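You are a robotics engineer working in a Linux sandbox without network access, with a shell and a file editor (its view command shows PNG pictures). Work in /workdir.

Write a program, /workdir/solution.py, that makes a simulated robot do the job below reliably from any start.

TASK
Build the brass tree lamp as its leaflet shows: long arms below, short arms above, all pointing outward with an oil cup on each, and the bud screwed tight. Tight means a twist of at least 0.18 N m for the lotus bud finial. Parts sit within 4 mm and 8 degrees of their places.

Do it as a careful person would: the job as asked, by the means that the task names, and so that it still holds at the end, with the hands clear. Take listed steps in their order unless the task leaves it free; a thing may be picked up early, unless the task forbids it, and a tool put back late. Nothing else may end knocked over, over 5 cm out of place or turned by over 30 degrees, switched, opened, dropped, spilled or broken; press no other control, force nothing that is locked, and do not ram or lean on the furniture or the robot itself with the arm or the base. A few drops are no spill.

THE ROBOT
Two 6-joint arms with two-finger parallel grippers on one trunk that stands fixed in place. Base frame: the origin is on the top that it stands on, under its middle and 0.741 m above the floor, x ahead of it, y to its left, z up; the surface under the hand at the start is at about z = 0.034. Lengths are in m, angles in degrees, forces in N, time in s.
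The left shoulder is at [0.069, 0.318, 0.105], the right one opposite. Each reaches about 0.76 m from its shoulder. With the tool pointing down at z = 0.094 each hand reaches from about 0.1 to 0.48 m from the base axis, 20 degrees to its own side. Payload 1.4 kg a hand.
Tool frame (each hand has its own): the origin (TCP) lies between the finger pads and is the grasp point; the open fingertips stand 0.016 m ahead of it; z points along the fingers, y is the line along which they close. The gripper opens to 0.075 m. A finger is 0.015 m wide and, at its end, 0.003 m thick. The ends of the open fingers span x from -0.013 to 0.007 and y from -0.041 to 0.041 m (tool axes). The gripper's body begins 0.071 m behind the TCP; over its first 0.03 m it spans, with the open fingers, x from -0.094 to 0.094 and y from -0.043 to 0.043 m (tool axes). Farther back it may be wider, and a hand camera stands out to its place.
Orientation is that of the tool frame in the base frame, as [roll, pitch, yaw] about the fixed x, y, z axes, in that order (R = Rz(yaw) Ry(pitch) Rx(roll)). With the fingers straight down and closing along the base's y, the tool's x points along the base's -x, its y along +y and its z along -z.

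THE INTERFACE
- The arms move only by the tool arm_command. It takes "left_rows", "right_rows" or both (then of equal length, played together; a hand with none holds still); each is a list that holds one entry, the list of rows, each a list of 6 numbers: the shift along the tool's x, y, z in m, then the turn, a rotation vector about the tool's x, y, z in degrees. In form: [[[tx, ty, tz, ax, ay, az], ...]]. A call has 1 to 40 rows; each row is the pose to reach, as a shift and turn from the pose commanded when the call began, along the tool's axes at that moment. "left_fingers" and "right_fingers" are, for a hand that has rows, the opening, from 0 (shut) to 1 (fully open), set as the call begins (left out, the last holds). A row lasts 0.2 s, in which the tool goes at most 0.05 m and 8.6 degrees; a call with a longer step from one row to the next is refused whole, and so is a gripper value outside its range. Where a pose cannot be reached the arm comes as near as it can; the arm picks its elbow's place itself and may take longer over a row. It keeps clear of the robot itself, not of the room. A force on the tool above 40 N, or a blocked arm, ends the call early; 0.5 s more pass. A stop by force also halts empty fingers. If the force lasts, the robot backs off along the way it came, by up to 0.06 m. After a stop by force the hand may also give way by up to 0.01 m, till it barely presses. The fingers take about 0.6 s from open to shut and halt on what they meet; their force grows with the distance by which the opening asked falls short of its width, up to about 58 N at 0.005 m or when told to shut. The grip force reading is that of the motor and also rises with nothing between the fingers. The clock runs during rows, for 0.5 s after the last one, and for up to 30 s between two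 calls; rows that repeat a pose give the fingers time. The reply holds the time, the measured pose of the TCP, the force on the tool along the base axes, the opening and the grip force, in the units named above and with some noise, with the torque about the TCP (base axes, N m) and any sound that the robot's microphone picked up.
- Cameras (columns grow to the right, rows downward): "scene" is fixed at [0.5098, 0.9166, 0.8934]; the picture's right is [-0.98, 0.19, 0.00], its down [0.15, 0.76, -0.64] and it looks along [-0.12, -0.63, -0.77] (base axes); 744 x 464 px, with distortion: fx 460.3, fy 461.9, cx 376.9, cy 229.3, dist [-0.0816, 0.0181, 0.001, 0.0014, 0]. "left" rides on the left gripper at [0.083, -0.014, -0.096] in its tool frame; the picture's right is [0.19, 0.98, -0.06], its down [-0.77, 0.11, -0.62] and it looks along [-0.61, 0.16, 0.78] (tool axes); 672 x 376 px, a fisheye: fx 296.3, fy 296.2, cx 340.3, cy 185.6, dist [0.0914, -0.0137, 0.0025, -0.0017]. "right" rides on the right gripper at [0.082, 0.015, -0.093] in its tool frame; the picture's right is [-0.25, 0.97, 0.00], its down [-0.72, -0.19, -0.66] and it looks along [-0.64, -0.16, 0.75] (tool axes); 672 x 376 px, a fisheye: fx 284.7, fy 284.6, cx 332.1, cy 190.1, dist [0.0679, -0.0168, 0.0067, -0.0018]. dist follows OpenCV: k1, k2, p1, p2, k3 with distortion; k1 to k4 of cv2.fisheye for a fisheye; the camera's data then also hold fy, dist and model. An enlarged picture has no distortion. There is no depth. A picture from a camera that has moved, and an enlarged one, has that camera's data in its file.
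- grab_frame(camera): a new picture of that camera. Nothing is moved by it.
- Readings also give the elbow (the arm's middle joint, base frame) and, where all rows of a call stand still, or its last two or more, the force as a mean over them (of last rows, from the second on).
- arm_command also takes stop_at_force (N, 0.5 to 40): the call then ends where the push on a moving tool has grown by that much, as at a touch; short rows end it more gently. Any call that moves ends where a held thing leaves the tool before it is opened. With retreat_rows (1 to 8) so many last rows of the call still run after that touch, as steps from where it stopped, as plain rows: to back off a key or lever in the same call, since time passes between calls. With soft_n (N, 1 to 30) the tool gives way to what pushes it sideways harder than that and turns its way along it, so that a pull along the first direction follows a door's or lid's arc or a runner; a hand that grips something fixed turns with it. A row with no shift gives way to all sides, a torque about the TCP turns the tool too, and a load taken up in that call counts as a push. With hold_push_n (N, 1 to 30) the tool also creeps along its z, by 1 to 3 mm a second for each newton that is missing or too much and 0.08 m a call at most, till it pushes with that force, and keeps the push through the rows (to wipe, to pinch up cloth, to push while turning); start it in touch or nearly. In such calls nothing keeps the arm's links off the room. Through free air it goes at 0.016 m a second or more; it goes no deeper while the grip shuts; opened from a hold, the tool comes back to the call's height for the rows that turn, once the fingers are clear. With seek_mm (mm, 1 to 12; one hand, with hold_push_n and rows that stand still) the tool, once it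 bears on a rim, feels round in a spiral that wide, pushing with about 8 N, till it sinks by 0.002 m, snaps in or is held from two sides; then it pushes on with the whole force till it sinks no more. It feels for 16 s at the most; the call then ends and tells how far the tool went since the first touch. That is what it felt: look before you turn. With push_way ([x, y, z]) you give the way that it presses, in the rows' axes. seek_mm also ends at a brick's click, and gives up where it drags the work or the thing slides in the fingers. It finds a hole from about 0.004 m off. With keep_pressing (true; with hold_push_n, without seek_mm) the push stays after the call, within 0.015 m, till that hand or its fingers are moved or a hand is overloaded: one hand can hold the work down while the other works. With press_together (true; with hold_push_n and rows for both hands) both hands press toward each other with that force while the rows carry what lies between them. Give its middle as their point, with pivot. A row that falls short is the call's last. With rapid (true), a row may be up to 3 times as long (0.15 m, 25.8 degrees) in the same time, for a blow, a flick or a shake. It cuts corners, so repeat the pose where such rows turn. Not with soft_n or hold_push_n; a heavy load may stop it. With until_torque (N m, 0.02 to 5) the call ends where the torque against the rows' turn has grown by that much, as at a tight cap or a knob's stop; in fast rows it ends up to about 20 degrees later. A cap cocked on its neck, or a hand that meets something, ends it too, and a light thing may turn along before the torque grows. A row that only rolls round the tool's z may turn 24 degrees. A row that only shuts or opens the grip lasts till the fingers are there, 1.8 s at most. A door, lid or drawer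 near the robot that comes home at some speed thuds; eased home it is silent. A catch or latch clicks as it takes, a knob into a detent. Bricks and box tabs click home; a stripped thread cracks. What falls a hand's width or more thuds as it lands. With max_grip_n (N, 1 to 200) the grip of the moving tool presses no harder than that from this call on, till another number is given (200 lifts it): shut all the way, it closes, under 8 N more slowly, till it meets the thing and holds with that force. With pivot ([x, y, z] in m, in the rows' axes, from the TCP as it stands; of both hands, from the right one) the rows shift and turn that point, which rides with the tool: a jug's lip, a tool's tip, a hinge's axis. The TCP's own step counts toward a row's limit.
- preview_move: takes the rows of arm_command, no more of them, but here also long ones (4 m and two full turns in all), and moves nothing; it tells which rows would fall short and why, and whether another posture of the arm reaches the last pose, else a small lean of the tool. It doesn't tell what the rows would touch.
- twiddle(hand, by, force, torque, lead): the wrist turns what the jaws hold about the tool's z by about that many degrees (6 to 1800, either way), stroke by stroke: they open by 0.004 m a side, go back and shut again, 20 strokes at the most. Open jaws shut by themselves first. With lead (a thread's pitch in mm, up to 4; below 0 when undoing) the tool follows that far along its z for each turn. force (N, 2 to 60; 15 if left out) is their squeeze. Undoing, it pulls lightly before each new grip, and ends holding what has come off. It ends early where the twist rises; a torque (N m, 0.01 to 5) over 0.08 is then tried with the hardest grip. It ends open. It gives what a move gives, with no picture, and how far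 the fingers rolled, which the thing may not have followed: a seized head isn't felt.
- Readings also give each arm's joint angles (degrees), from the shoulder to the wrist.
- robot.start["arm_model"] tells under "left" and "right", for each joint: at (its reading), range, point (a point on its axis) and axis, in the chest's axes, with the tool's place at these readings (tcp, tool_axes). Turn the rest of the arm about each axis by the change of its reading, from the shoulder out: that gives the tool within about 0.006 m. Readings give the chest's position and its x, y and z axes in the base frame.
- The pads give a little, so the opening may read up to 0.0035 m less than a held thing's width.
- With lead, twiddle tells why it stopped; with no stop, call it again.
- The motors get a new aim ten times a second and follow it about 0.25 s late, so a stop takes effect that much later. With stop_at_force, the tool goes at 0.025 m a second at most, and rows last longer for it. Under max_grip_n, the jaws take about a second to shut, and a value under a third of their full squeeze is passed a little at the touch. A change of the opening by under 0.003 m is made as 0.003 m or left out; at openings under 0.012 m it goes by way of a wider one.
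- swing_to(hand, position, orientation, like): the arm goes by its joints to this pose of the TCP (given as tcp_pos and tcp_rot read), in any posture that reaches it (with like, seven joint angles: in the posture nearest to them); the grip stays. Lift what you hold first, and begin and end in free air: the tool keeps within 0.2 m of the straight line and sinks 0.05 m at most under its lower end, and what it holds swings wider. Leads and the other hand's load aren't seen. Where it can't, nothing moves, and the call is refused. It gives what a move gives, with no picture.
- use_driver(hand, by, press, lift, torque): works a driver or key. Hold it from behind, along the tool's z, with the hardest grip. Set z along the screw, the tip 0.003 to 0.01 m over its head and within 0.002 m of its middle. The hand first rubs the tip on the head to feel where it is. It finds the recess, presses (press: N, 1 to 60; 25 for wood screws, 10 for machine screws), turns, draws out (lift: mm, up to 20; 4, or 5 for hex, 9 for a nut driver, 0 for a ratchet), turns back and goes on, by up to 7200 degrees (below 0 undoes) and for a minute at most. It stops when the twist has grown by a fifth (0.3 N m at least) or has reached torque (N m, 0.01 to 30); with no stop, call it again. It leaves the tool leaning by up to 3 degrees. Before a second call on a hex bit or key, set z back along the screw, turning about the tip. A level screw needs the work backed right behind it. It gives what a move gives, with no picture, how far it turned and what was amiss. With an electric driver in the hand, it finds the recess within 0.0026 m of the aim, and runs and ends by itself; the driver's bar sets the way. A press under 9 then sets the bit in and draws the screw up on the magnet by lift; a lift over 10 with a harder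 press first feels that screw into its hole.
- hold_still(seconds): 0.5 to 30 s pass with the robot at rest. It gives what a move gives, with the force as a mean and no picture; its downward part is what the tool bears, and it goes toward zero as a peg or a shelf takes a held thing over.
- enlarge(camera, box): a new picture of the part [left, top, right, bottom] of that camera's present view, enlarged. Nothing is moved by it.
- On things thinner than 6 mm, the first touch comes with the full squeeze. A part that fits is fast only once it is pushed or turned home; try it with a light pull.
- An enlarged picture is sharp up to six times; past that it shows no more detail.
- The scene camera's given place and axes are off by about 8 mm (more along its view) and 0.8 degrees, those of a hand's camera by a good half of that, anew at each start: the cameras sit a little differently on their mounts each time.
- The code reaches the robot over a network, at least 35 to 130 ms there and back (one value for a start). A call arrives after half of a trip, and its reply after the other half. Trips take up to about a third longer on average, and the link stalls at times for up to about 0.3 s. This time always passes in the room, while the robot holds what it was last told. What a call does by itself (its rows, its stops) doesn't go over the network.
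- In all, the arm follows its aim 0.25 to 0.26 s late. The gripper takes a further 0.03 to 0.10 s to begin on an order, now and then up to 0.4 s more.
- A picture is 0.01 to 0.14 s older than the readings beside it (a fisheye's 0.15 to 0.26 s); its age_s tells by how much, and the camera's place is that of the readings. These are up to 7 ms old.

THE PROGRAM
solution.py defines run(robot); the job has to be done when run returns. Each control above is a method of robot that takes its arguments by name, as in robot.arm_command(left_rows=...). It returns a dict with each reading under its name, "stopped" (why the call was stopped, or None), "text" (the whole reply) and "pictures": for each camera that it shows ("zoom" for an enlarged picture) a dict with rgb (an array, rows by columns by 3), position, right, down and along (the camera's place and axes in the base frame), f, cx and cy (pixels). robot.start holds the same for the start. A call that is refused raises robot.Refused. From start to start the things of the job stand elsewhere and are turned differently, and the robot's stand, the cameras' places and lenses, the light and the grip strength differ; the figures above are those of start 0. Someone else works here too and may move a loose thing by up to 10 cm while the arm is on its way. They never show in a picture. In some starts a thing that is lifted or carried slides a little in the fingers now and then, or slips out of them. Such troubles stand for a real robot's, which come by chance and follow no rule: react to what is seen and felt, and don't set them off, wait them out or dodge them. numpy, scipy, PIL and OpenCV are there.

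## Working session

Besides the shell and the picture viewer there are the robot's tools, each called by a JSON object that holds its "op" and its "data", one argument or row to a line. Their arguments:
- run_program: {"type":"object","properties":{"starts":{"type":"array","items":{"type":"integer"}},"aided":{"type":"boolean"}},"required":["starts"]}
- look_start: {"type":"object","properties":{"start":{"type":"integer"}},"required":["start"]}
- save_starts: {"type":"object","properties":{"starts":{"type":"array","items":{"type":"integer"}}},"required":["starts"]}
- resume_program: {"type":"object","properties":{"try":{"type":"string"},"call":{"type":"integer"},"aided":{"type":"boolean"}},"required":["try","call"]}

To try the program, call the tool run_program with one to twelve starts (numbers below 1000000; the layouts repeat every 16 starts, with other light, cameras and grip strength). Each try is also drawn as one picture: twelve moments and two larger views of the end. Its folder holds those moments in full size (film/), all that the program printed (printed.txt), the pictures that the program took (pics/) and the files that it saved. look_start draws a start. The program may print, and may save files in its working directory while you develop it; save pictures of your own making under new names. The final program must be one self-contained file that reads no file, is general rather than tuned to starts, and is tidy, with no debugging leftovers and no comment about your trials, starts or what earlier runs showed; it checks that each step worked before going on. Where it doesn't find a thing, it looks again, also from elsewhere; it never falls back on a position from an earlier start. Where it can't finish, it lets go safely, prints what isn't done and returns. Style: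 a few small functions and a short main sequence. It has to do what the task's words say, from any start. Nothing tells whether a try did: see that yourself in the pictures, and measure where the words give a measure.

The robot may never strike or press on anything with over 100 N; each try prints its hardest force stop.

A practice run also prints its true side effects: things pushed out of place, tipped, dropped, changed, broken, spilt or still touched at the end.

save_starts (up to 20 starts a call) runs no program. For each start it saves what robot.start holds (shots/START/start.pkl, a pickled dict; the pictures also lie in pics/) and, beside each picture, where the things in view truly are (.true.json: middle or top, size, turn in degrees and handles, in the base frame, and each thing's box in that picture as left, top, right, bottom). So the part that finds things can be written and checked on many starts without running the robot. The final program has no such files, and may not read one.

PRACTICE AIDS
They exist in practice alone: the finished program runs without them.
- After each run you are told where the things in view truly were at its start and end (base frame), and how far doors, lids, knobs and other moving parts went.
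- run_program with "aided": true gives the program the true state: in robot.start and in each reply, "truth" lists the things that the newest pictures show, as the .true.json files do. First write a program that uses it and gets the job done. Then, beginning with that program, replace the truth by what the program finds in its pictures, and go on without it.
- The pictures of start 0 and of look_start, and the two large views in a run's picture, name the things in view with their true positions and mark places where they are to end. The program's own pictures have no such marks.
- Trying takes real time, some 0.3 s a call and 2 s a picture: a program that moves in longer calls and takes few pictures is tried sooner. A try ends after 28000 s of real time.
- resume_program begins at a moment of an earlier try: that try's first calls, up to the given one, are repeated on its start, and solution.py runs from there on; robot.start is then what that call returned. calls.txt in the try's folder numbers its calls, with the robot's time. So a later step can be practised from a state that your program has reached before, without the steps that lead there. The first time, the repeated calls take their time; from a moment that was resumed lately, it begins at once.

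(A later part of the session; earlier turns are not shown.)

```bash
cd /workdir && cat src/10_geometry.py src/20_arm.py
```

```text
"""Builds the brass tree lamp. Lengths are in metres and angles in degrees, unless noted."""
from copy import copy
from functools import cached_property
from itertools import combinations, product

import cv2
import numpy as np
from numpy.linalg import inv, norm
from scipy import ndimage, sparse
from scipy.interpolate import CubicSpline
from scipy.linalg import block_diag
from scipy.sparse.csgraph import dijkstra
from scipy.spatial import ConvexHull, cKDTree
from scipy.spatial.distance import cdist
from scipy.spatial.transform import Rotation

X, Y, Z = np.eye(3)
MM = 0.001
RNG = np.random.default_rng(0)


class Setback(Exception):
    """A step did not work out; it may be tried again from a fresh look."""


# ---------------------------------------------------------------- poses (4 x 4, any batch shape)

def screw(v):
    """The pose made of the shift v[:3] and the rotation vector v[3:]."""
    v = np.asarray(v, float)
    T = shift(v[..., :3])
    R = Rotation.from_rotvec(v[..., 3:].reshape(-1, 3), degrees=True).as_matrix()
    T[..., :3, :3] = R.reshape(v.shape[:-1] + (3, 3))
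    return T


def unscrew(T):
    v = Rotation.from_matrix(T[..., :3, :3].reshape(-1, 3, 3)).as_rotvec(degrees=True)
    return np.concatenate([T[..., :3, 3], v.reshape(T.shape[:-2] + (3,))], -1)


def shift(p):
    T = np.tile(np.eye(4), np.shape(p)[:-1] + (1, 1))
    T[..., :3, 3] = p
    return T


def turn(axis, angle):
    a = np.radians(angle)[..., None, None]
    K = np.zeros((4, 4))
    K[:3, :3] = np.cross(np.eye(3), axis)
    return np.eye(4) + np.sin(a) * K + (1 - np.cos(a)) * (K @ K)


def apply(T, points):
    return points @ np.swapaxes(T[..., :3, :3], -1, -2) + T[..., None, :3, 3]


def unit(v):
    return v / (norm(v, axis=-1, keepdims=True) + 1e-12)


def between(A, B, count):
    """Poses along the straight line from A (left out) to B."""
    return A @ screw(np.outer(np.arange(1, count + 1) / count, unscrew(inv(A) @ B)))


def grid(*axes):
    return np.stack(np.meshgrid(*axes, indexing="ij"), -1)


def thin(points, step):
    """One of the points for each cube of that size."""
    return points[np.unique(np.round(points / step) @ [1, 1e4, 1e8], return_index=True)[1]]
# ---------------------------------------------------------------- the arms

LINKS = [((0, 0, 0.105), Z), ((0.02, 0, 0), Y), ((0, 0, 0.264), Y),
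         ((0.245, 0, 0.06), Y), ((0.074, 0, 0), Z), ((0, 0, 0), X)]
FLANGE = shift([0.1663, 0, -0.044]) @ turn(Y, 90)
LIMITS = np.array([[-145, -88, -71, -88, -88, -118], [145, 118, 85, 88, 88, 118]])
MASSES = [(1, 1.47, (0, 0, 0.132)), (2, 0.98, (0.12, 0, 0.054)), (3, 0.47, (0.06, 0, 0.055)),
          (4, 0.4, (0.035, 0, 0)), (6, 0.7, (-0.04, 0, -0.1))]
WIDEST = 0.075

# How an arm may differ from its readings: a rigid move, joint zeros, flex per N m, camera bracket.
ERROR_MEAN = np.r_[np.zeros(12), 0, 0.05, 0.055, 0.33, 0.57, 0, np.zeros(6)]
ERROR_SPREAD = np.r_[[15 * MM] * 3, 1.5, 1.5, 0.7, 0.7, 1, 1, 3, 3, 3, 1e-3, 0.02, 0.02, 0.05, 0.1, 1e-3,
                     4 * MM, 4 * MM, 8 * MM, [0.45] * 3]


def link_frames(stand, q):
    """The frames of the six links and of the tool."""
    frames = [stand]
    for i, (offset, axis) in enumerate(LINKS):
        frames.append(frames[-1] @ shift(offset) @ turn(axis, q[..., i]))
    return frames[1:] + [frames[-1] @ FLANGE]


def joint_angles(stand, T):
    """Inverse kinematics. A pose beyond reach gives an elbow angle outside LIMITS."""
    T = inv(stand) @ T @ inv(FLANGE)
    heading = np.degrees(np.arctan2(T[..., 1, 3], T[..., 0, 3]))
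    T = turn(Z, -heading) @ T
    pitch = np.arctan2(-T[..., 2, 0], T[..., 0, 0])
    out = T[..., 0, 3] - 0.02 - 0.074 * np.cos(pitch)
    up = T[..., 2, 3] - 0.105 + 0.074 * np.sin(pitch)
    upper, fore = 0.264, np.hypot(0.245, 0.06)
    bend = np.arccos(np.clip((out**2 + up**2 - upper**2 - fore**2) / (2 * upper * fore), -1, 1))
    shoulder = np.arctan2(out, up) - np.arctan2(fore * np.sin(bend), upper + fore * np.cos(bend))
    elbow = bend - np.arctan2(0.245, 0.06)
    W = turn(Y, -np.degrees(pitch)) @ T
    rest = [shoulder, elbow, pitch - shoulder - elbow,
            np.arctan2(W[..., 1, 0], W[..., 0, 0]), np.arctan2(W[..., 2, 1], W[..., 2, 2])]
    return np.stack([heading, *np.degrees(rest)], -1)


def gravity_torques(frames):
    torques = np.zeros(frames[0].shape[:-2] + (6,))
    for link, mass, centre in MASSES:
        for i, (_, axis) in enumerate(LINKS[:link + 1]):
            lever = (frames[link] @ [*centre, 1] - frames[i][..., 3])[..., :3]
            moment = np.cross(lever, -9.81 * mass * Z)
            torques[..., i] += (moment * (frames[i][..., :3, :3] @ axis)).sum(-1)
    return torques


def balls(start, end, radius, spacing=1.2):
    """A row of balls (x, y, z, radius), given in mm."""
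    count = int(np.ceil(norm(np.subtract(end, start)) / (spacing * radius))) + 1
    return np.c_[np.linspace(start, end, count), np.full(count, radius)] * MM


def moved(T, spheres):
    centres = apply(T, spheres[..., :3])
    return np.concatenate([centres, np.broadcast_to(spheres[..., 3:], centres.shape[:-1] + (1,))], -1)


def finger_balls():
    rows, z = [], 14.3
    while z > -72:
        radius = np.interp(z, [-66, -12, 14.3], [14, 3.6, 1.7])
        heel = np.interp(z, [-66, -43, 16], [-94, -55, -5])
        rows.append(balls((5.5 - radius, radius, z), (heel + radius, radius, z), radius, 1.6))
        z -= 1.7 * radius
    return np.vstack(rows)


FINGER = finger_balls()
PALM = np.vstack([balls((-78, y, -88), (-8, y, -88), 20) for y in (-28, 0, 28)]
                 + [balls((-44, 0, -120), (-44, 0, -175), 36)])
LIMBS = {1: balls((0, 0, 70), (0, 0, 264), 47), 2: balls((55, 0, 55), (245, 0, 60), 41),
         3: balls((74, 0, 62), (74, 0, 62), 42)}
POLE = np.vstack([balls((0, 0, 10), (0, 0, 60), 66), balls((0, 0, 50), (-200, 0, 600), 58)])


class Hand:
    """One arm with its gripper and camera. Poses and joint angles are the true ones, as far as
    the errors of its readings are known."""

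    def __init__(self, robot, name):
        self.robot, self.name, self.reply = robot, name, robot.start
        self.stand = shift([0.06, 0.3 if name == "left" else -0.3, 0])
        self.lens = robot.start["pictures"][name]
        self.bracket = inv(self.reading) @ camera_pose(self.lens)
        self.set_errors(ERROR_MEAN)
        self.aim, self.aim_known = self.reading, False
        self.opening = self.read("opening")
        self.load = None
        self.grip = None
        back = (self.bracket @ [0, 0, -0.014, 1])[:3] / MM
        self.palm = np.vstack([PALM, balls(back, back, 21), balls(back, (-15, 0, -135), 11)])
        self.base = moved(self.stand, np.vstack(
            [balls((0, 0, 30), (0, 0, 105), 66)]
            + [balls((x, -95, -6), (x, 95, -6), 18) for x in (-26, 0, 26)]))

    def set_errors(self, errors):
        self.errors = errors
        self.mount = self.bracket @ screw(errors[18:])

    def read(self, name):
        return np.array(self.reply[f"{self.name}_{name}"])

    @property
    def reading(self):
        T = shift(self.read("tcp_pos"))
        T[:3, :3] = Rotation.from_euler("xyz", self.read("tcp_rot"), degrees=True).as_matrix()
        return T

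    @property
    def pose(self):
        return self.true_pose(self.reading)

    @property
    def q(self):
        return self.joints(self.pose)

    def tool(self, q):
        return link_frames(self.stand, np.asarray(q, float))[-1]

    def joints(self, T):
        return joint_angles(self.stand, T)

    def bend(self, q):
        """How far the joints truly are from these readings. The rigid part fades at full stretch."""
        frames = link_frames(np.eye(4), q)
        axes = np.stack([T[..., :3, :3] @ axis for T, (_, axis) in zip(frames, LINKS)], -1)
        origins = np.stack([T[..., :3, 3] for T in frames[:6]], -1)
        moves = np.concatenate([np.radians(np.cross(origins, axes, axis=-2)), axes], -2)
        rigid = inv(moves + 1e-9 * np.eye(6)) @ self.errors[:6]
        rigid /= np.abs(rigid / 8.6).max(-1, keepdims=True).clip(1)
        return rigid + self.errors[6:12] + self.errors[12:18] * gravity_torques(frames)

    def unbent(self, q, rounds=5):
        read = q
        for _ in range(rounds):
            read = (q - self.bend(read)).clip(LIMITS[0] - 4)
        return read

    def true_pose(self, reading):
        q = self.joints(reading)
        return self.tool(q + self.bend(q))

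    def slack(self, q):
        """Degrees left to the nearest joint limit, or to the wrist standing over the shoulder."""
        a, b, c = np.moveaxis(np.radians(np.cumsum(q[..., 1:4], -1)), -1, 0)
        wrist = 0.02 + 0.264 * np.sin(a) + 0.245 * np.cos(b) + 0.06 * np.sin(b) + 0.074 * np.cos(c)
        left = np.minimum(np.minimum(q - LIMITS[0], LIMITS[1] - q).min(-1), (wrist - 0.05) * 200)
        read = self.unbent(q[left > 0], 1)
        left[left > 0] = np.minimum(left[left > 0], np.minimum(read - LIMITS[0], LIMITS[1] - read).min(-1))
        return left

    def gripper(self, opening):
        """The balls that cover fingers, palm and camera, in the tool frame."""
        finger = FINGER + [0, opening / 2, 0, 0]
        return np.vstack([finger, finger * [1, -1, 1, 1], self.palm])

    def carried(self):
        """The balls that cover what it holds, in the tool frame."""
        return self.load and moved(inv(self.grip), self.load.shape.balls)

    def body(self, q, opening, load=None):
        """The balls that cover the gripper, a load and the arm."""
        frames = link_frames(self.stand, q)
        front = self.gripper(opening) if load is None else np.vstack([self.gripper(opening), load])
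        return np.concatenate([moved(frames[-1], front)]
                              + [moved(frames[i], limb) for i, limb in LIMBS.items()], -2)

    def bulk(self, q=None):
        """What the other arm has to keep out of: only fingers and load may be approached closely."""
        body = self.body(self.q if q is None else q, self.opening, self.carried())
        body[..., 3] += 0.02 * (body[..., 3] > 0.015)
        return body.reshape(-1, 4)

    def play(self, poses, **options):
        """Run through the poses, one a row. Tells whether the arm got through undisturbed."""
        aims = self.tool(self.unbent(self.joints(np.array(poses))))
        for i in range(0, len(aims), 20):
            if not self.command(aims[i:i + 20], **options):
                return False
        return True

    def command(self, aims, **options):
        rows = unscrew(inv(self.aim) @ aims)
        self.reply = self.robot.arm_command(**{f"{self.name}_rows": [rows.tolist()]}, **options)
        through = not self.reply["stopped"] and "out of reach" not in self.reply["text"]
        self.aim = aims[-1] if through else self.reading
        self.aim_known &= through
        return through

    def anchor(self):
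        """Rows count from the last aim, which a stop leaves unknown: set it anew, in free air."""
        if not self.aim_known:
            self.aim = self.reading
            self.reply = self.robot.swing_to(
                hand=self.name, position=self.read("tcp_pos").tolist(),
                orientation=self.read("tcp_rot").tolist(), like=self.read("joint angles").tolist())
            self.aim_known = True

    def sweep(self, goal):
        """Turn all joints evenly to the goal, in rows as long as they may be, and ease in."""
        q = np.linspace(self.joints(self.true_pose(self.aim)), goal, 200)
        steps = unscrew(inv(self.tool(q[:-1])) @ self.tool(q[1:]))
        effort = np.maximum(norm(steps[:, :3], axis=1) / 0.046, norm(steps[:, 3:], axis=1) / 8)
        total = np.r_[0, np.cumsum(np.maximum(effort, np.abs(q[1] - q[0]).max() / 14))]
        marks = np.linspace(0, total[-1], int(total[-1]) + 2)[1:]
        marks = np.r_[marks[:-1], total[-1] - marks[0] * np.array([0.3, 0, 0])]
        return self.play(self.tool(np.stack([np.interp(marks, total, a) for a in q.T], -1)))

    def set_fingers(self, opening, **options):
        self.command(np.array([self.aim]), **{f"{self.name}_fingers": min(opening / WIDEST, 1)},
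                     **options)
        self.opening = float(self.read("opening"))

    def enlarge(self, box):
        return self.robot.enlarge(camera=self.name, box=[int(v) for v in box])["pictures"]["zoom"]

    def look(self, points):
        """A picture enlarged round the points."""
        height, width = self.lens["rgb"].shape[:2]
        rays = unit(apply(inv(self.pose @ self.mount), points))
        angle = np.arccos(rays[:, 2:])
        pixels = (unit(rays[:, :2]) * angle * (1 + self.lens["dist"][0] * angle**2)
                  * self.lens["f"] + [self.lens["cx"], self.lens["cy"]])
        half = np.clip(np.ptp(pixels, axis=0).max() / 2 + 18, 45, 150)
        centre = np.clip((pixels.min(0) + pixels.max(0)) / 2, half, [width - half, height - half])
        return View(self, self.enlarge([*centre - half, *centre + half]))

    def look_round(self):
        """All that the camera sees beyond the fingers, pieced together from enlarged pictures."""
        wide = dict(rgb=np.zeros((600, 1400, 3), np.uint8), f=480, cx=700, cy=460)
        for left in (50, 382, 216):
            tile = self.enlarge([left, 0, left + 240, 240])
            k = wide["f"] / tile["f"]
            M = np.array([[k, 0, wide["cx"] - k * tile["cx"]], [0, k, wide["cy"] - k * tile["cy"]]])
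            cv2.warpAffine(tile["rgb"], M, (1400, 600), wide["rgb"], borderMode=cv2.BORDER_TRANSPARENT)
        return View(self, {**tile, **wide})
```

```bash
cd /workdir && cat src/30_view.py src/40_calibrate.py src/50_shapes.py
```

```text
# ---------------------------------------------------------------- pictures

OTHER, TABLE, WARM, BRASS = range(4)


def camera_pose(picture):
    T = shift(picture["position"])
    axes = np.c_[picture["right"], picture["down"], picture["along"]]
    T[:3, :3] = Rotation.from_matrix(axes).as_matrix()
    return T


class View:
    """A picture without distortion, with the true pose of its camera."""

    def __init__(self, hand, picture):
        self.hand, self.rgb = hand, picture["rgb"]
        self.f, self.centre = picture["f"], np.array([picture["cx"], picture["cy"]])
        self.pose = camera_pose(picture)
        if hand:
            self.reading, self.opening = self.pose @ inv(hand.bracket), hand.opening
            self.pose = hand.true_pose(self.reading) @ hand.mount

    @property
    def eye(self):
        return self.pose[:3, 3]

    @property
    def tool(self):
        return self.pose @ inv(self.hand.mount)

    def project(self, points):
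        p = (points - self.eye) @ self.pose[:3, :3]
        return p[..., :2] / np.maximum(p[..., 2:], MM) * self.f + self.centre

    def plan_view(self, image, origin, step, size):
        """The image laid on a level grid: [i, j] shows the point origin + step * (i, j, 0)."""
        K = np.array([[self.f, 0, self.centre[0]], [0, self.f, self.centre[1]], [0, 0, 1]])
        H = K @ inv(self.pose)[:3] @ np.c_[[0, step, 0, 0], [step, 0, 0, 0], [*origin, 1]]
        flags = cv2.WARP_INVERSE_MAP | cv2.INTER_LINEAR
        flat = cv2.warpPerspective(image, H, (int(size[1]), int(size[0])), flags=flags)
        flat[np.add.outer(H[2, 1] * np.arange(size[0]), H[2, 0] * np.arange(size[1])) < -H[2, 2]] = 0
        return flat

    @cached_property
    def fingers(self):
        """The pixels that the camera's own gripper covers."""
        mask = np.zeros(self.rgb.shape[:2], np.uint8)
        spheres = moved(self.tool, self.hand.gripper(self.opening)[:2 * len(FINGER)])
        rim = unit(grid(*[[-1, 0, 1]] * 3).reshape(-1, 3))
        for finger in np.split(spheres, 2):
            for a in np.arange(0, len(finger), 8):
                some = finger[a:a + 20]
                pixels = self.project(some[:, None, :3] + (some[:, None, 3:] + MM) * rim)
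                cv2.fillConvexPoly(mask, cv2.convexHull(pixels.reshape(-1, 2).astype(np.int32)), 1)
        return mask > 0

    def tint(self):
        """Redness + i * yellowness of each pixel, as logarithms of colour ratios."""
        log = np.log(cv2.GaussianBlur(self.rgb.astype(np.float32), (0, 0), 1) + 6)
        return log @ np.array([1, 1j - 1, -1j], np.complex64)

    @cached_property
    def colours(self):
        """Each pixel's class: OTHER, TABLE, WARM (wood, or brass in shade or glare) or BRASS."""
        tint = self.tint() - self.hand.grey
        turned = tint / self.hand.table_hue
        warm = (turned.imag > 0.13) & (tint.real > -0.02)
        table = (np.abs(turned.imag) < 0.1) & (turned.real > 0.07)
        return np.select([warm & (tint.imag > 0.52), warm, table], [BRASS, WARM, TABLE]).astype(np.uint8)

    def pixel(self, image, pixels):
        """The image's values at the pixels; beyond its border, those of the border."""
        x, y = np.moveaxis(np.clip(pixels + 0.5, 0, np.array(self.rgb.shape[1::-1]) - 1).astype(int), -1, 0)
        return image[y, x]

    @cached_property
    def filled(self):
        return cv2.erode(np.uint8(self.rgb.any(2)), np.ones((9, 9)), borderValue=0) > 0

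    def shows(self, points):
        """Whether each point is in the picture, with no part of the robot in front of it."""
        spheres = moved(self.tool, self.hand.gripper(self.opening)[:2 * len(FINGER) + len(PALM)])
        return self.pixel(self.filled, self.project(points)) & ~behind(spheres, points, self.eye)

    @cached_property
    def edges(self):
        """The picture's edge points, to a fraction of a pixel, and twice their normals' angles."""
        image = 60 * np.log(cv2.GaussianBlur(self.rgb.astype(np.float32), (0, 0), 1.1) + 20)
        image -= 0.65 * image.mean(2, keepdims=True)
        square = ((cv2.Scharr(image, -1, 1, 0) + 1j * cv2.Scharr(image, -1, 0, 1))**2).sum(2)
        strength = np.sqrt(np.abs(square))
        y, x = np.nonzero(strength > 3.2 * np.median(strength[::5, ::5]) + 5)
        top, way = strength[y, x], np.sqrt(square[y, x]) / strength[y, x]
        before, after = (ndimage.map_coordinates(strength, [y + k * way.imag, x + k * way.real], order=1)
                         for k in (-1, 1))
        peak = (top > before) & (top >= after)
        spots = (x + 1j * y + way * (before - after) / (before + after - 2 * top - 1e-6) / 2)[peak]
        return np.c_[spots.real, spots.imag], np.angle(square[y, x][peak])

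    @cached_property
    def edge_tree(self):
        spots, angles = self.edges
        return cKDTree(np.c_[spots, 6 * np.cos(angles), 6 * np.sin(angles)])

    def nearest_edges(self, pixels, normals):
        """How far along each normal a like edge lies, and whether there is one."""
        spots, angles = self.edges
        own = 2 * np.arctan2(normals[:, 1], normals[:, 0])
        i = self.edge_tree.query(np.c_[pixels, 6 * np.cos(own), 6 * np.sin(own)])[1]
        miss = ((spots[i] - pixels) * normals).sum(1)
        return miss, (norm(spots[i] - pixels, axis=1) < np.abs(miss) + 2) & (np.cos(angles[i] - own) > 0.7)

    @cached_property
    def distance_maps(self):
        spots, angles = self.edges
        x, y = np.clip(spots + 0.5, 0, np.array(self.rgb.shape[1::-1]) - 1).astype(int).T
        maps = np.ones((8, *self.rgb.shape[:2]), np.uint8)
        for k, image in enumerate(maps):
            alike = np.cos(angles - k * np.pi / 4) > 0.75
            image[y[alike], x[alike]] = 0
            image[:] = np.minimum(2 * cv2.distanceTransform(image, cv2.DIST_L2, 3), 255)
        inside, outside = (cv2.distanceTransform(m.astype(np.uint8), cv2.DIST_L2, 3)
                           for m in (self.colours >= WARM, self.colours < WARM))
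        return maps, np.clip(outside - inside, -100, 100).astype(np.int8)

    def distances(self, pixels, normals):
        """Pixels to the nearest edge with about that normal, and to the brass (below 0 on it)."""
        maps, brass = self.distance_maps
        k = np.round(np.arctan2(normals[:, 1], normals[:, 0]) * 8 / np.pi).astype(int) % 8
        x, y = np.moveaxis(np.clip(pixels + 0.5, 0, np.array(self.rgb.shape[1::-1]) - 1).astype(int), -1, 0)
        return maps[k, y, x] / 2, brass[y, x]


def learn_colours(hand, views):
    """How this camera shows grey, from its fingers, and the table, the commonest reddish hue."""
    inner = cv2.erode((views[0].fingers & views[0].filled).astype(np.uint8), np.ones((35, 35))) > 0
    greys, tints = zip(*[(tint[inner], tint[::9, ::9]) for tint in map(View.tint, views)])
    hand.grey = np.median(np.real(greys)) + 1j * np.median(np.imag(greys))
    tints = np.array(tints) - hand.grey
    counts, hues = np.histogram(np.angle(tints[(np.abs(tints) > 0.12) & (tints.imag < 0.25)]), 40, (-0.9, 0.75))
    hand.table_hue = np.exp(1j * hues[ndimage.gaussian_filter1d(counts, 1.5).argmax()] + 0.02j)
# ---------------------------------------------------------------- calibration on the table's grain

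def grain(view, height):
    """The table's grain in plan view, 1 mm a pixel: image, its corner and clean patch centres."""
    reach = int(1.5 * view.eye[2] / MM)
    corner = (view.eye[:2] / MM - reach).astype(int) // 30 * 30
    light = cv2.GaussianBlur(np.log(view.rgb.mean(2, dtype=np.float32) + 8), (0, 0), 0.7)
    mask = cv2.erode(cv2.medianBlur(np.uint8((view.colours == TABLE) & ~view.fingers), 5), np.ones((7, 7)))
    flat = view.plan_view(np.dstack([light * mask, mask]), [*corner * MM, height], MM, [2 * reach] * 2)
    fine, coarse = (cv2.GaussianBlur(flat, (0, 0), s) + 1e-6 for s in (0.8, 4))
    image = np.clip(fine[..., 0] / fine[..., 1] - coarse[..., 0] / coarse[..., 1], -0.06, 0.06)
    clean = np.argwhere(cv2.blur(flat[..., 1], (41, 41))[::30, ::30] > 0.8) * 30
    clean = clean[norm(clean - reach, axis=1) < reach - 75] + corner
    return image * (flat[..., 1] > 0.99), corner, set(map(tuple, clean))


def patch_offset(a, b, spot, search):
    """How far the patch of grain a at the spot lies shifted in grain b, in mm, or None."""
    def cut(image, corner, half):
        i, j = spot - corner
        return image[i - half:i + half + 1, j - half:j + half + 1]

    match = cv2.matchTemplate(cut(*b[:2], 20 + search), cut(*a[:2], 20), cv2.TM_CCORR_NORMED)
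    i, j = np.unravel_index(match.argmax(), match.shape)
    if match[i, j] < 0.45 or not 0 < min(i, j) <= max(i, j) < 2 * search:
        return None
    before, after = match[[i - 1, i], [j, j - 1]], match[[i + 1, i], [j, j + 1]]
    return np.array([i, j]) - search + (before - after) / (before + after - 2 * match[i, j]) / 2


def tie_points(views, height, search, count):
    """Pairs of views, and the rays in which each of the two sees the same spot of the table."""
    grains = [grain(view, height) for view in views]
    pairs, rays = [], []
    for i, j in combinations(range(len(views)), 2):
        for spot in RNG.permutation(sorted(grains[i][2] & grains[j][2]))[:count]:
            offset = patch_offset(grains[i], grains[j], spot, search)
            if offset is not None:
                pairs.append((i, j))
                rays.append([([*p * MM, height] - views[k].eye) @ views[k].pose[:3, :3]
                             for k, p in ((i, spot), (j, spot + offset))])
    if len(pairs) < 10 * len(views):
        raise Setback("the hand cameras show too little of the table")
    return np.array(pairs), np.array(rays)


def tie_equations(poses, height, pairs, rays, size, slack):
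    """Weighted misses of the tie points, and their slopes by camera poses and table height."""
    R, eye = poses[pairs, :3, :3], poses[pairs, :3, 3]
    ray = (R @ rays[..., None])[..., 0]
    slant = ray / ray[..., 2:]
    lever = slant * (height - eye[..., 2:])
    miss = -np.diff(eye + lever, axis=1)[:, 0, :2]
    usual = max(2 * np.median(norm(miss, axis=1)), 0.2 * MM, slack)
    weight = 0.5 / usual / np.sqrt(1 + (norm(miss, axis=1, keepdims=True) / usual)**4)
    flatten = (np.eye(3) - slant[..., None] * Z)[..., :2, :]
    swing = np.radians(np.cross(lever[..., None, :], np.eye(3)))
    slopes = np.concatenate([flatten @ R, flatten @ swing @ R], -1)
    slopes = np.concatenate([slopes[:, 0], -slopes[:, 1], (slant[:, 0] - slant[:, 1])[:, :2, None]], -1)
    columns = np.c_[(6 * pairs[..., None] + np.arange(6)).reshape(-1, 12), np.full(len(pairs), size - 1)]
    J = sparse.csr_matrix(((slopes * weight[..., None]).ravel(), columns.repeat(2, 0).ravel(),
                           13 * np.arange(miss.size + 1)), shape=(miss.size, size))
    return J, (miss * weight).ravel()


def arm_equations(hand, views, first, size):
    """The same for the hand's cameras against its readings, and for its errors, which leave the
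    fingertips some millimetres off in the middle of its reach."""
    mine = [i for i, view in enumerate(views) if view.hand is hand]
    readings = np.array([views[i].reading for i in mine])
    poses = np.array([views[i].pose for i in mine])
    weight = np.tile([1 / (0.5 * MM)] * 3 + [1 / 0.1] * 3, len(mine))
    usual = hand.stand @ shift(grid([0.2, 0.4], [-0.15, 0.15], [0.1]).reshape(-1, 3)) @ turn(Y, 180)

    def miss(errors):
        hand.set_errors(errors)
        off = unscrew(inv(hand.true_pose(readings) @ hand.mount) @ poses).ravel()
        tips = (hand.true_pose(usual) - usual)[:, :3, 3].ravel()
        return np.r_[off * weight, tips / (4 * MM), (errors - ERROR_MEAN) / ERROR_SPREAD]

    errors, steps = hand.errors, ERROR_SPREAD / 100
    nudged = np.array([miss(errors + step) for step in np.diag(steps)])
    r = miss(errors)
    J = np.zeros((len(r), size))
    J[:, first:first + len(errors)] = (nudged - r).T / steps
    J[np.arange(len(weight)), (6 * np.array(mine)[:, None] + np.arange(6)).ravel()] = weight
    return sparse.csr_matrix(J), r


def calibrate(hands, views):
    """Find the errors of both arms and the poses of the views. Gives the table's height."""
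    height, count = 0.0, len(ERROR_MEAN)
    firsts = 6 * len(views) + count * np.arange(len(hands))
    size = firsts[-1] + count + 1
    for search, patches in ((50, 8), (12, 10), (4, 25)):
        pairs, rays = tie_points(views, height, search, patches)
        for slack in 0.5 * search * MM * 0.6**np.arange(12):
            parts = [tie_equations(np.array([v.pose for v in views]), height, pairs, rays, size, slack)]
            parts += [arm_equations(hand, views, first, size) for hand, first in zip(hands, firsts)]
            step = -np.linalg.solve(sum(J.T @ J for J, _ in parts).toarray(),
                                    sum(J.T @ r for J, r in parts))
            height += step[-1]
            for i, view in enumerate(views):
                view.pose = view.pose @ screw(step[6 * i:6 * i + 6])
            for hand, first in zip(hands, firsts):
                hand.set_errors(hand.errors + step[first:first + count])
    return height
# ---------------------------------------------------------------- shapes, as rings of points in mm

def loft(outline, profile):
    """The outline, scaled and raised as each (scale, height) of the profile says."""
    return np.array([np.c_[np.multiply(outline, k), np.full(len(outline), z)] for k, z in profile])


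def polygon(count, first=0):
    return turn(Z, first + np.arange(count) * 360 / count)[:, :2, 0]


ROUND, SQUARE = polygon(28), polygon(4, 45) / np.sqrt(2)


def slab(length, width, height, rounding):
    corners = [c * [length - 2 * rounding, width - 2 * rounding] + rounding * polygon(16, 90 * i)[:5]
               for i, c in enumerate(SQUARE)]
    return loft(np.vstack(corners), [(1, 0), (1, height)])


def tube(radius, way):
    curve = CubicSpline(np.linspace(0, 1, len(way)), [(x, 0, z) for x, z in way])
    return np.array([curve(t) + radius * polygon(16) @ [Y, np.cross(unit(curve(t, 1)), Y)]
                     for t in np.linspace(0, 1, 25)])


def refine(rows, step):
    """More rows between the given ones, so that no point moves more than a step between two."""
    return np.concatenate([np.linspace(a, b, int(norm(b - a, axis=-1).max() / step) + 2)
                           for a, b in zip(rows, rows[1:])])


def faces(rings):
    """Outward normals of a loft's sides, and the normals of its rings."""
    after = np.roll(rings, -1, 1)
    sides = unit(np.cross(after[1:] - rings[:-1], rings[1:] - after[:-1]))
    lids = unit(np.cross(rings, after).sum(1))
    return sides, lids * np.sign(lids[0] @ (rings[1] - rings[0]).mean(0))


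class Shape:
    """A body made of lofts. `drawn` lofts only add edges; `filling` ones only add volume."""

    def __init__(self, lofts, drawn=(), filling=()):
        self.size, self.solids, edges, skin = 1, [], [], []
        for rings in (MM * rings for rings in [*lofts, *drawn]):
            sides, lids = faces(rings)
            capped = np.concatenate([0 * sides[:1] - lids[0], sides, 0 * sides[:1] + lids[-1]])
            edges += [np.stack([rings, np.roll(rings, -1, 1), capped[:-1], capped[1:]], 2),
                      np.stack([rings[:-1], rings[1:], np.roll(sides, 1, 1), sides], 2)]
        self.edges = np.concatenate([e.reshape(-1, 4, 3) for e in edges])
        for rings in (MM * rings for rings in [*lofts, *filling]):
            (sides, lids), centres = faces(rings), rings.mean(1, keepdims=True)
            normals = np.concatenate([sides, -lids[:-1, None], lids[1:, None]], 1)
            anchors = np.concatenate([rings[:-1], centres[:-1], centres[1:]], 1)
            self.solids.append((normals, (normals * anchors).sum(-1)))
            closed = refine(np.concatenate([0 * rings[:1] + centres[0], rings,
                                            0 * rings[:1] + centres[-1]]), 1.5 * MM).swapaxes(0, 1)
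            skin.append(refine(np.concatenate([closed, closed[:1]]), 1.5 * MM).reshape(-1, 3))
        self.skin = thin(np.vstack(skin), 1.5 * MM)
        self.cloud = thin(self.skin, 2 * MM if np.ptp(self.skin) < 0.15 else 3 * MM)
        middle = (self.skin.min(0) + self.skin.max(0)) / 2
        self.bounds = np.r_[middle, norm(self.skin - middle, axis=1).max()]
        self.balls = np.insert(thin(self.skin, 9 * MM), 3, 2 * MM, axis=1)

    def sized(self, factor):
        shape = copy(self)
        for name in ("size", "skin", "cloud", "bounds", "balls"):
            setattr(shape, name, getattr(self, name) * factor)
        shape.edges = self.edges * np.array([factor, factor, 1, 1])[:, None]
        shape.solids = [(normals, offsets * factor) for normals, offsets in self.solids]
        return shape

    def hides(self, points, eye):
        """Whether the body lies between each point and the eye."""
        hidden = np.zeros(len(points), bool)
        for normals, offsets in self.solids:
            depth, rate = offsets[..., None] - 0.2 * MM - normals @ points.T, normals @ (eye - points).T
            way = depth / (rate + 1e-15)
            enter, leave = np.where(rate < 0, way, 0).max(1), np.where(rate < 0, 1, way).min(1)
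            hidden |= (enter < leave).any(0)
        return hidden

    def outline(self, eye, step):
        """Points a step apart on the edges that show to an eye, the ways square to those edges
        and to the line of sight, and which of the points lie on the silhouette."""
        a, b, left, right = self.edges.swapaxes(0, 1)
        seen = [(normal * (eye - a)).sum(1) > 0 for normal in (left, right)]
        rim = seen[0] != seen[1]
        lengths = norm(b - a, axis=1) * (rim | seen[0] & ((left * right).sum(1) < 0.8))
        marks = np.arange(step / 2, lengths.sum() - step / 4, step)
        i = np.searchsorted(np.cumsum(lengths), marks)
        points = b[i] + (a - b)[i] * ((np.cumsum(lengths)[i] - marks) / lengths[i])[:, None]
        return points, unit((b - a)[i]), rim[i]


def cross_shape(length, hub, bore, socket):
    height, half, tip = 22, 8.2, length / 2
    lobe = np.vstack([[(hub / 2, -half)], [tip - 2, 2 - half] + 2 * polygon(16, -90)[:5]])
    lobe = np.vstack([lobe, lobe[::-1] * [1, -1], [(hub / 2, hub / 2)]])
    quarters = turn(Z, [0, 90, 180, 270])[:, :2, :2]
    holes = [bore * SQUARE] + [8.5 * SQUARE + socket * R[:, 0] for R in quarters]
    outlines = [np.vstack([lobe @ R.T for R in quarters])] + [hole[::-1] for hole in holes]
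    return Shape([], [loft(outline, [(1, 0), (1, height)]) for outline in outlines],
                 [slab(length, 2 * half, height, 2), slab(2 * half, length, height, 2),
                  loft(SQUARE, [(hub, 0), (hub, height)])])


def arm_shape(reach, way):
    return Shape([loft(SQUARE, [(5, -21), (8, -19.5), (8, 0), (10, 0), (10, 9)]), tube(4.2, way),
                  loft(ROUND, [(4, 20), (10.5, 25), (10.5, 28), (3.5, 28), (3.5, 34.4), (1, 40)]) + reach * X])


def make_shapes():
    return {
        "foot": Shape([
            loft(polygon(64), [(75.5, -0.5), (75.5, 6.7), (66.1, 11.6), (48.4, 20.8), (20, 30.7)]),
            loft(ROUND, [(20, 31), (13, 39), (21, 48), (19, 51.3), (12, 57), (16, 63), (16, 66)]),
            loft(SQUARE, [(12, 66), (12, 142.9), (8, 145.0)]),
            loft(polygon(4) / np.sqrt(2), [(8, 144), (8, 167.7), (5.7, 168.9)]),
            loft(ROUND, [(2.9, 168), (2.9, 182.3), (2, 184)])]),
        "large cross": cross_shape(54.5, 21.8, 12.8, 19),
        "small cross": cross_shape(50, 17.0, 8.8, 16.8),
        "long arm": arm_shape(88.0, [(0.5, 6), (5.9, 14.9), (13.9, 18.2), (30.3, 18.0), (46.0, 11.1),
                                     (59.3, 7.5), (75.6, 8.8), (83.6, 14.1), (88.0, 23)]),
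        "short arm": arm_shape(54.0, [(0.5, 6), (5.1, 13.0), (11.0, 18.0), (19.2, 18.4), (25.8, 13.8),
                                      (33.9, 8.0), (44.5, 8.2), (50.5, 12.3), (53.7, 23)]),
        "cup": Shape([loft(ROUND, [(11.5, 0), (11.5, 2), (8, 6), (8, 12), (15, 16), (19.5, 22),
                                   (20.0, 28.9), (21.3, 31)])],
                     [loft(ROUND[::-1], [(18, 24), (18.5, 31)])]),
        "spacer": Shape([loft(ROUND, [(12.7, 0), (11.4, 6), (11.4, 21), (17, 28.5), (17, 30.5),
                                      (11.4, 38), (11.4, 53), (12.7, 59)])],
                        [loft(ROUND[::-1], [(8.5, 0), (8.5, 59)])]),
        "bud": Shape([loft(ROUND, [(10.0, 0), (10.0, 15.0), (7.8, 16.5), (7.4, 24.0), (10.4, 28.5),
                                   (15.0, 36.3), (15.4, 45.5), (11.6, 55.5), (5.2, 65.2), (1.0, 74.3)])],
                     [loft(ROUND[::-1], [(3, 0), (3, 10)])]),
        "large block": Shape([slab(180, 124, 24.0, 0.5)]),
        "small block": Shape([slab(180, 90, 24.0, 0.5)]),
    }
```

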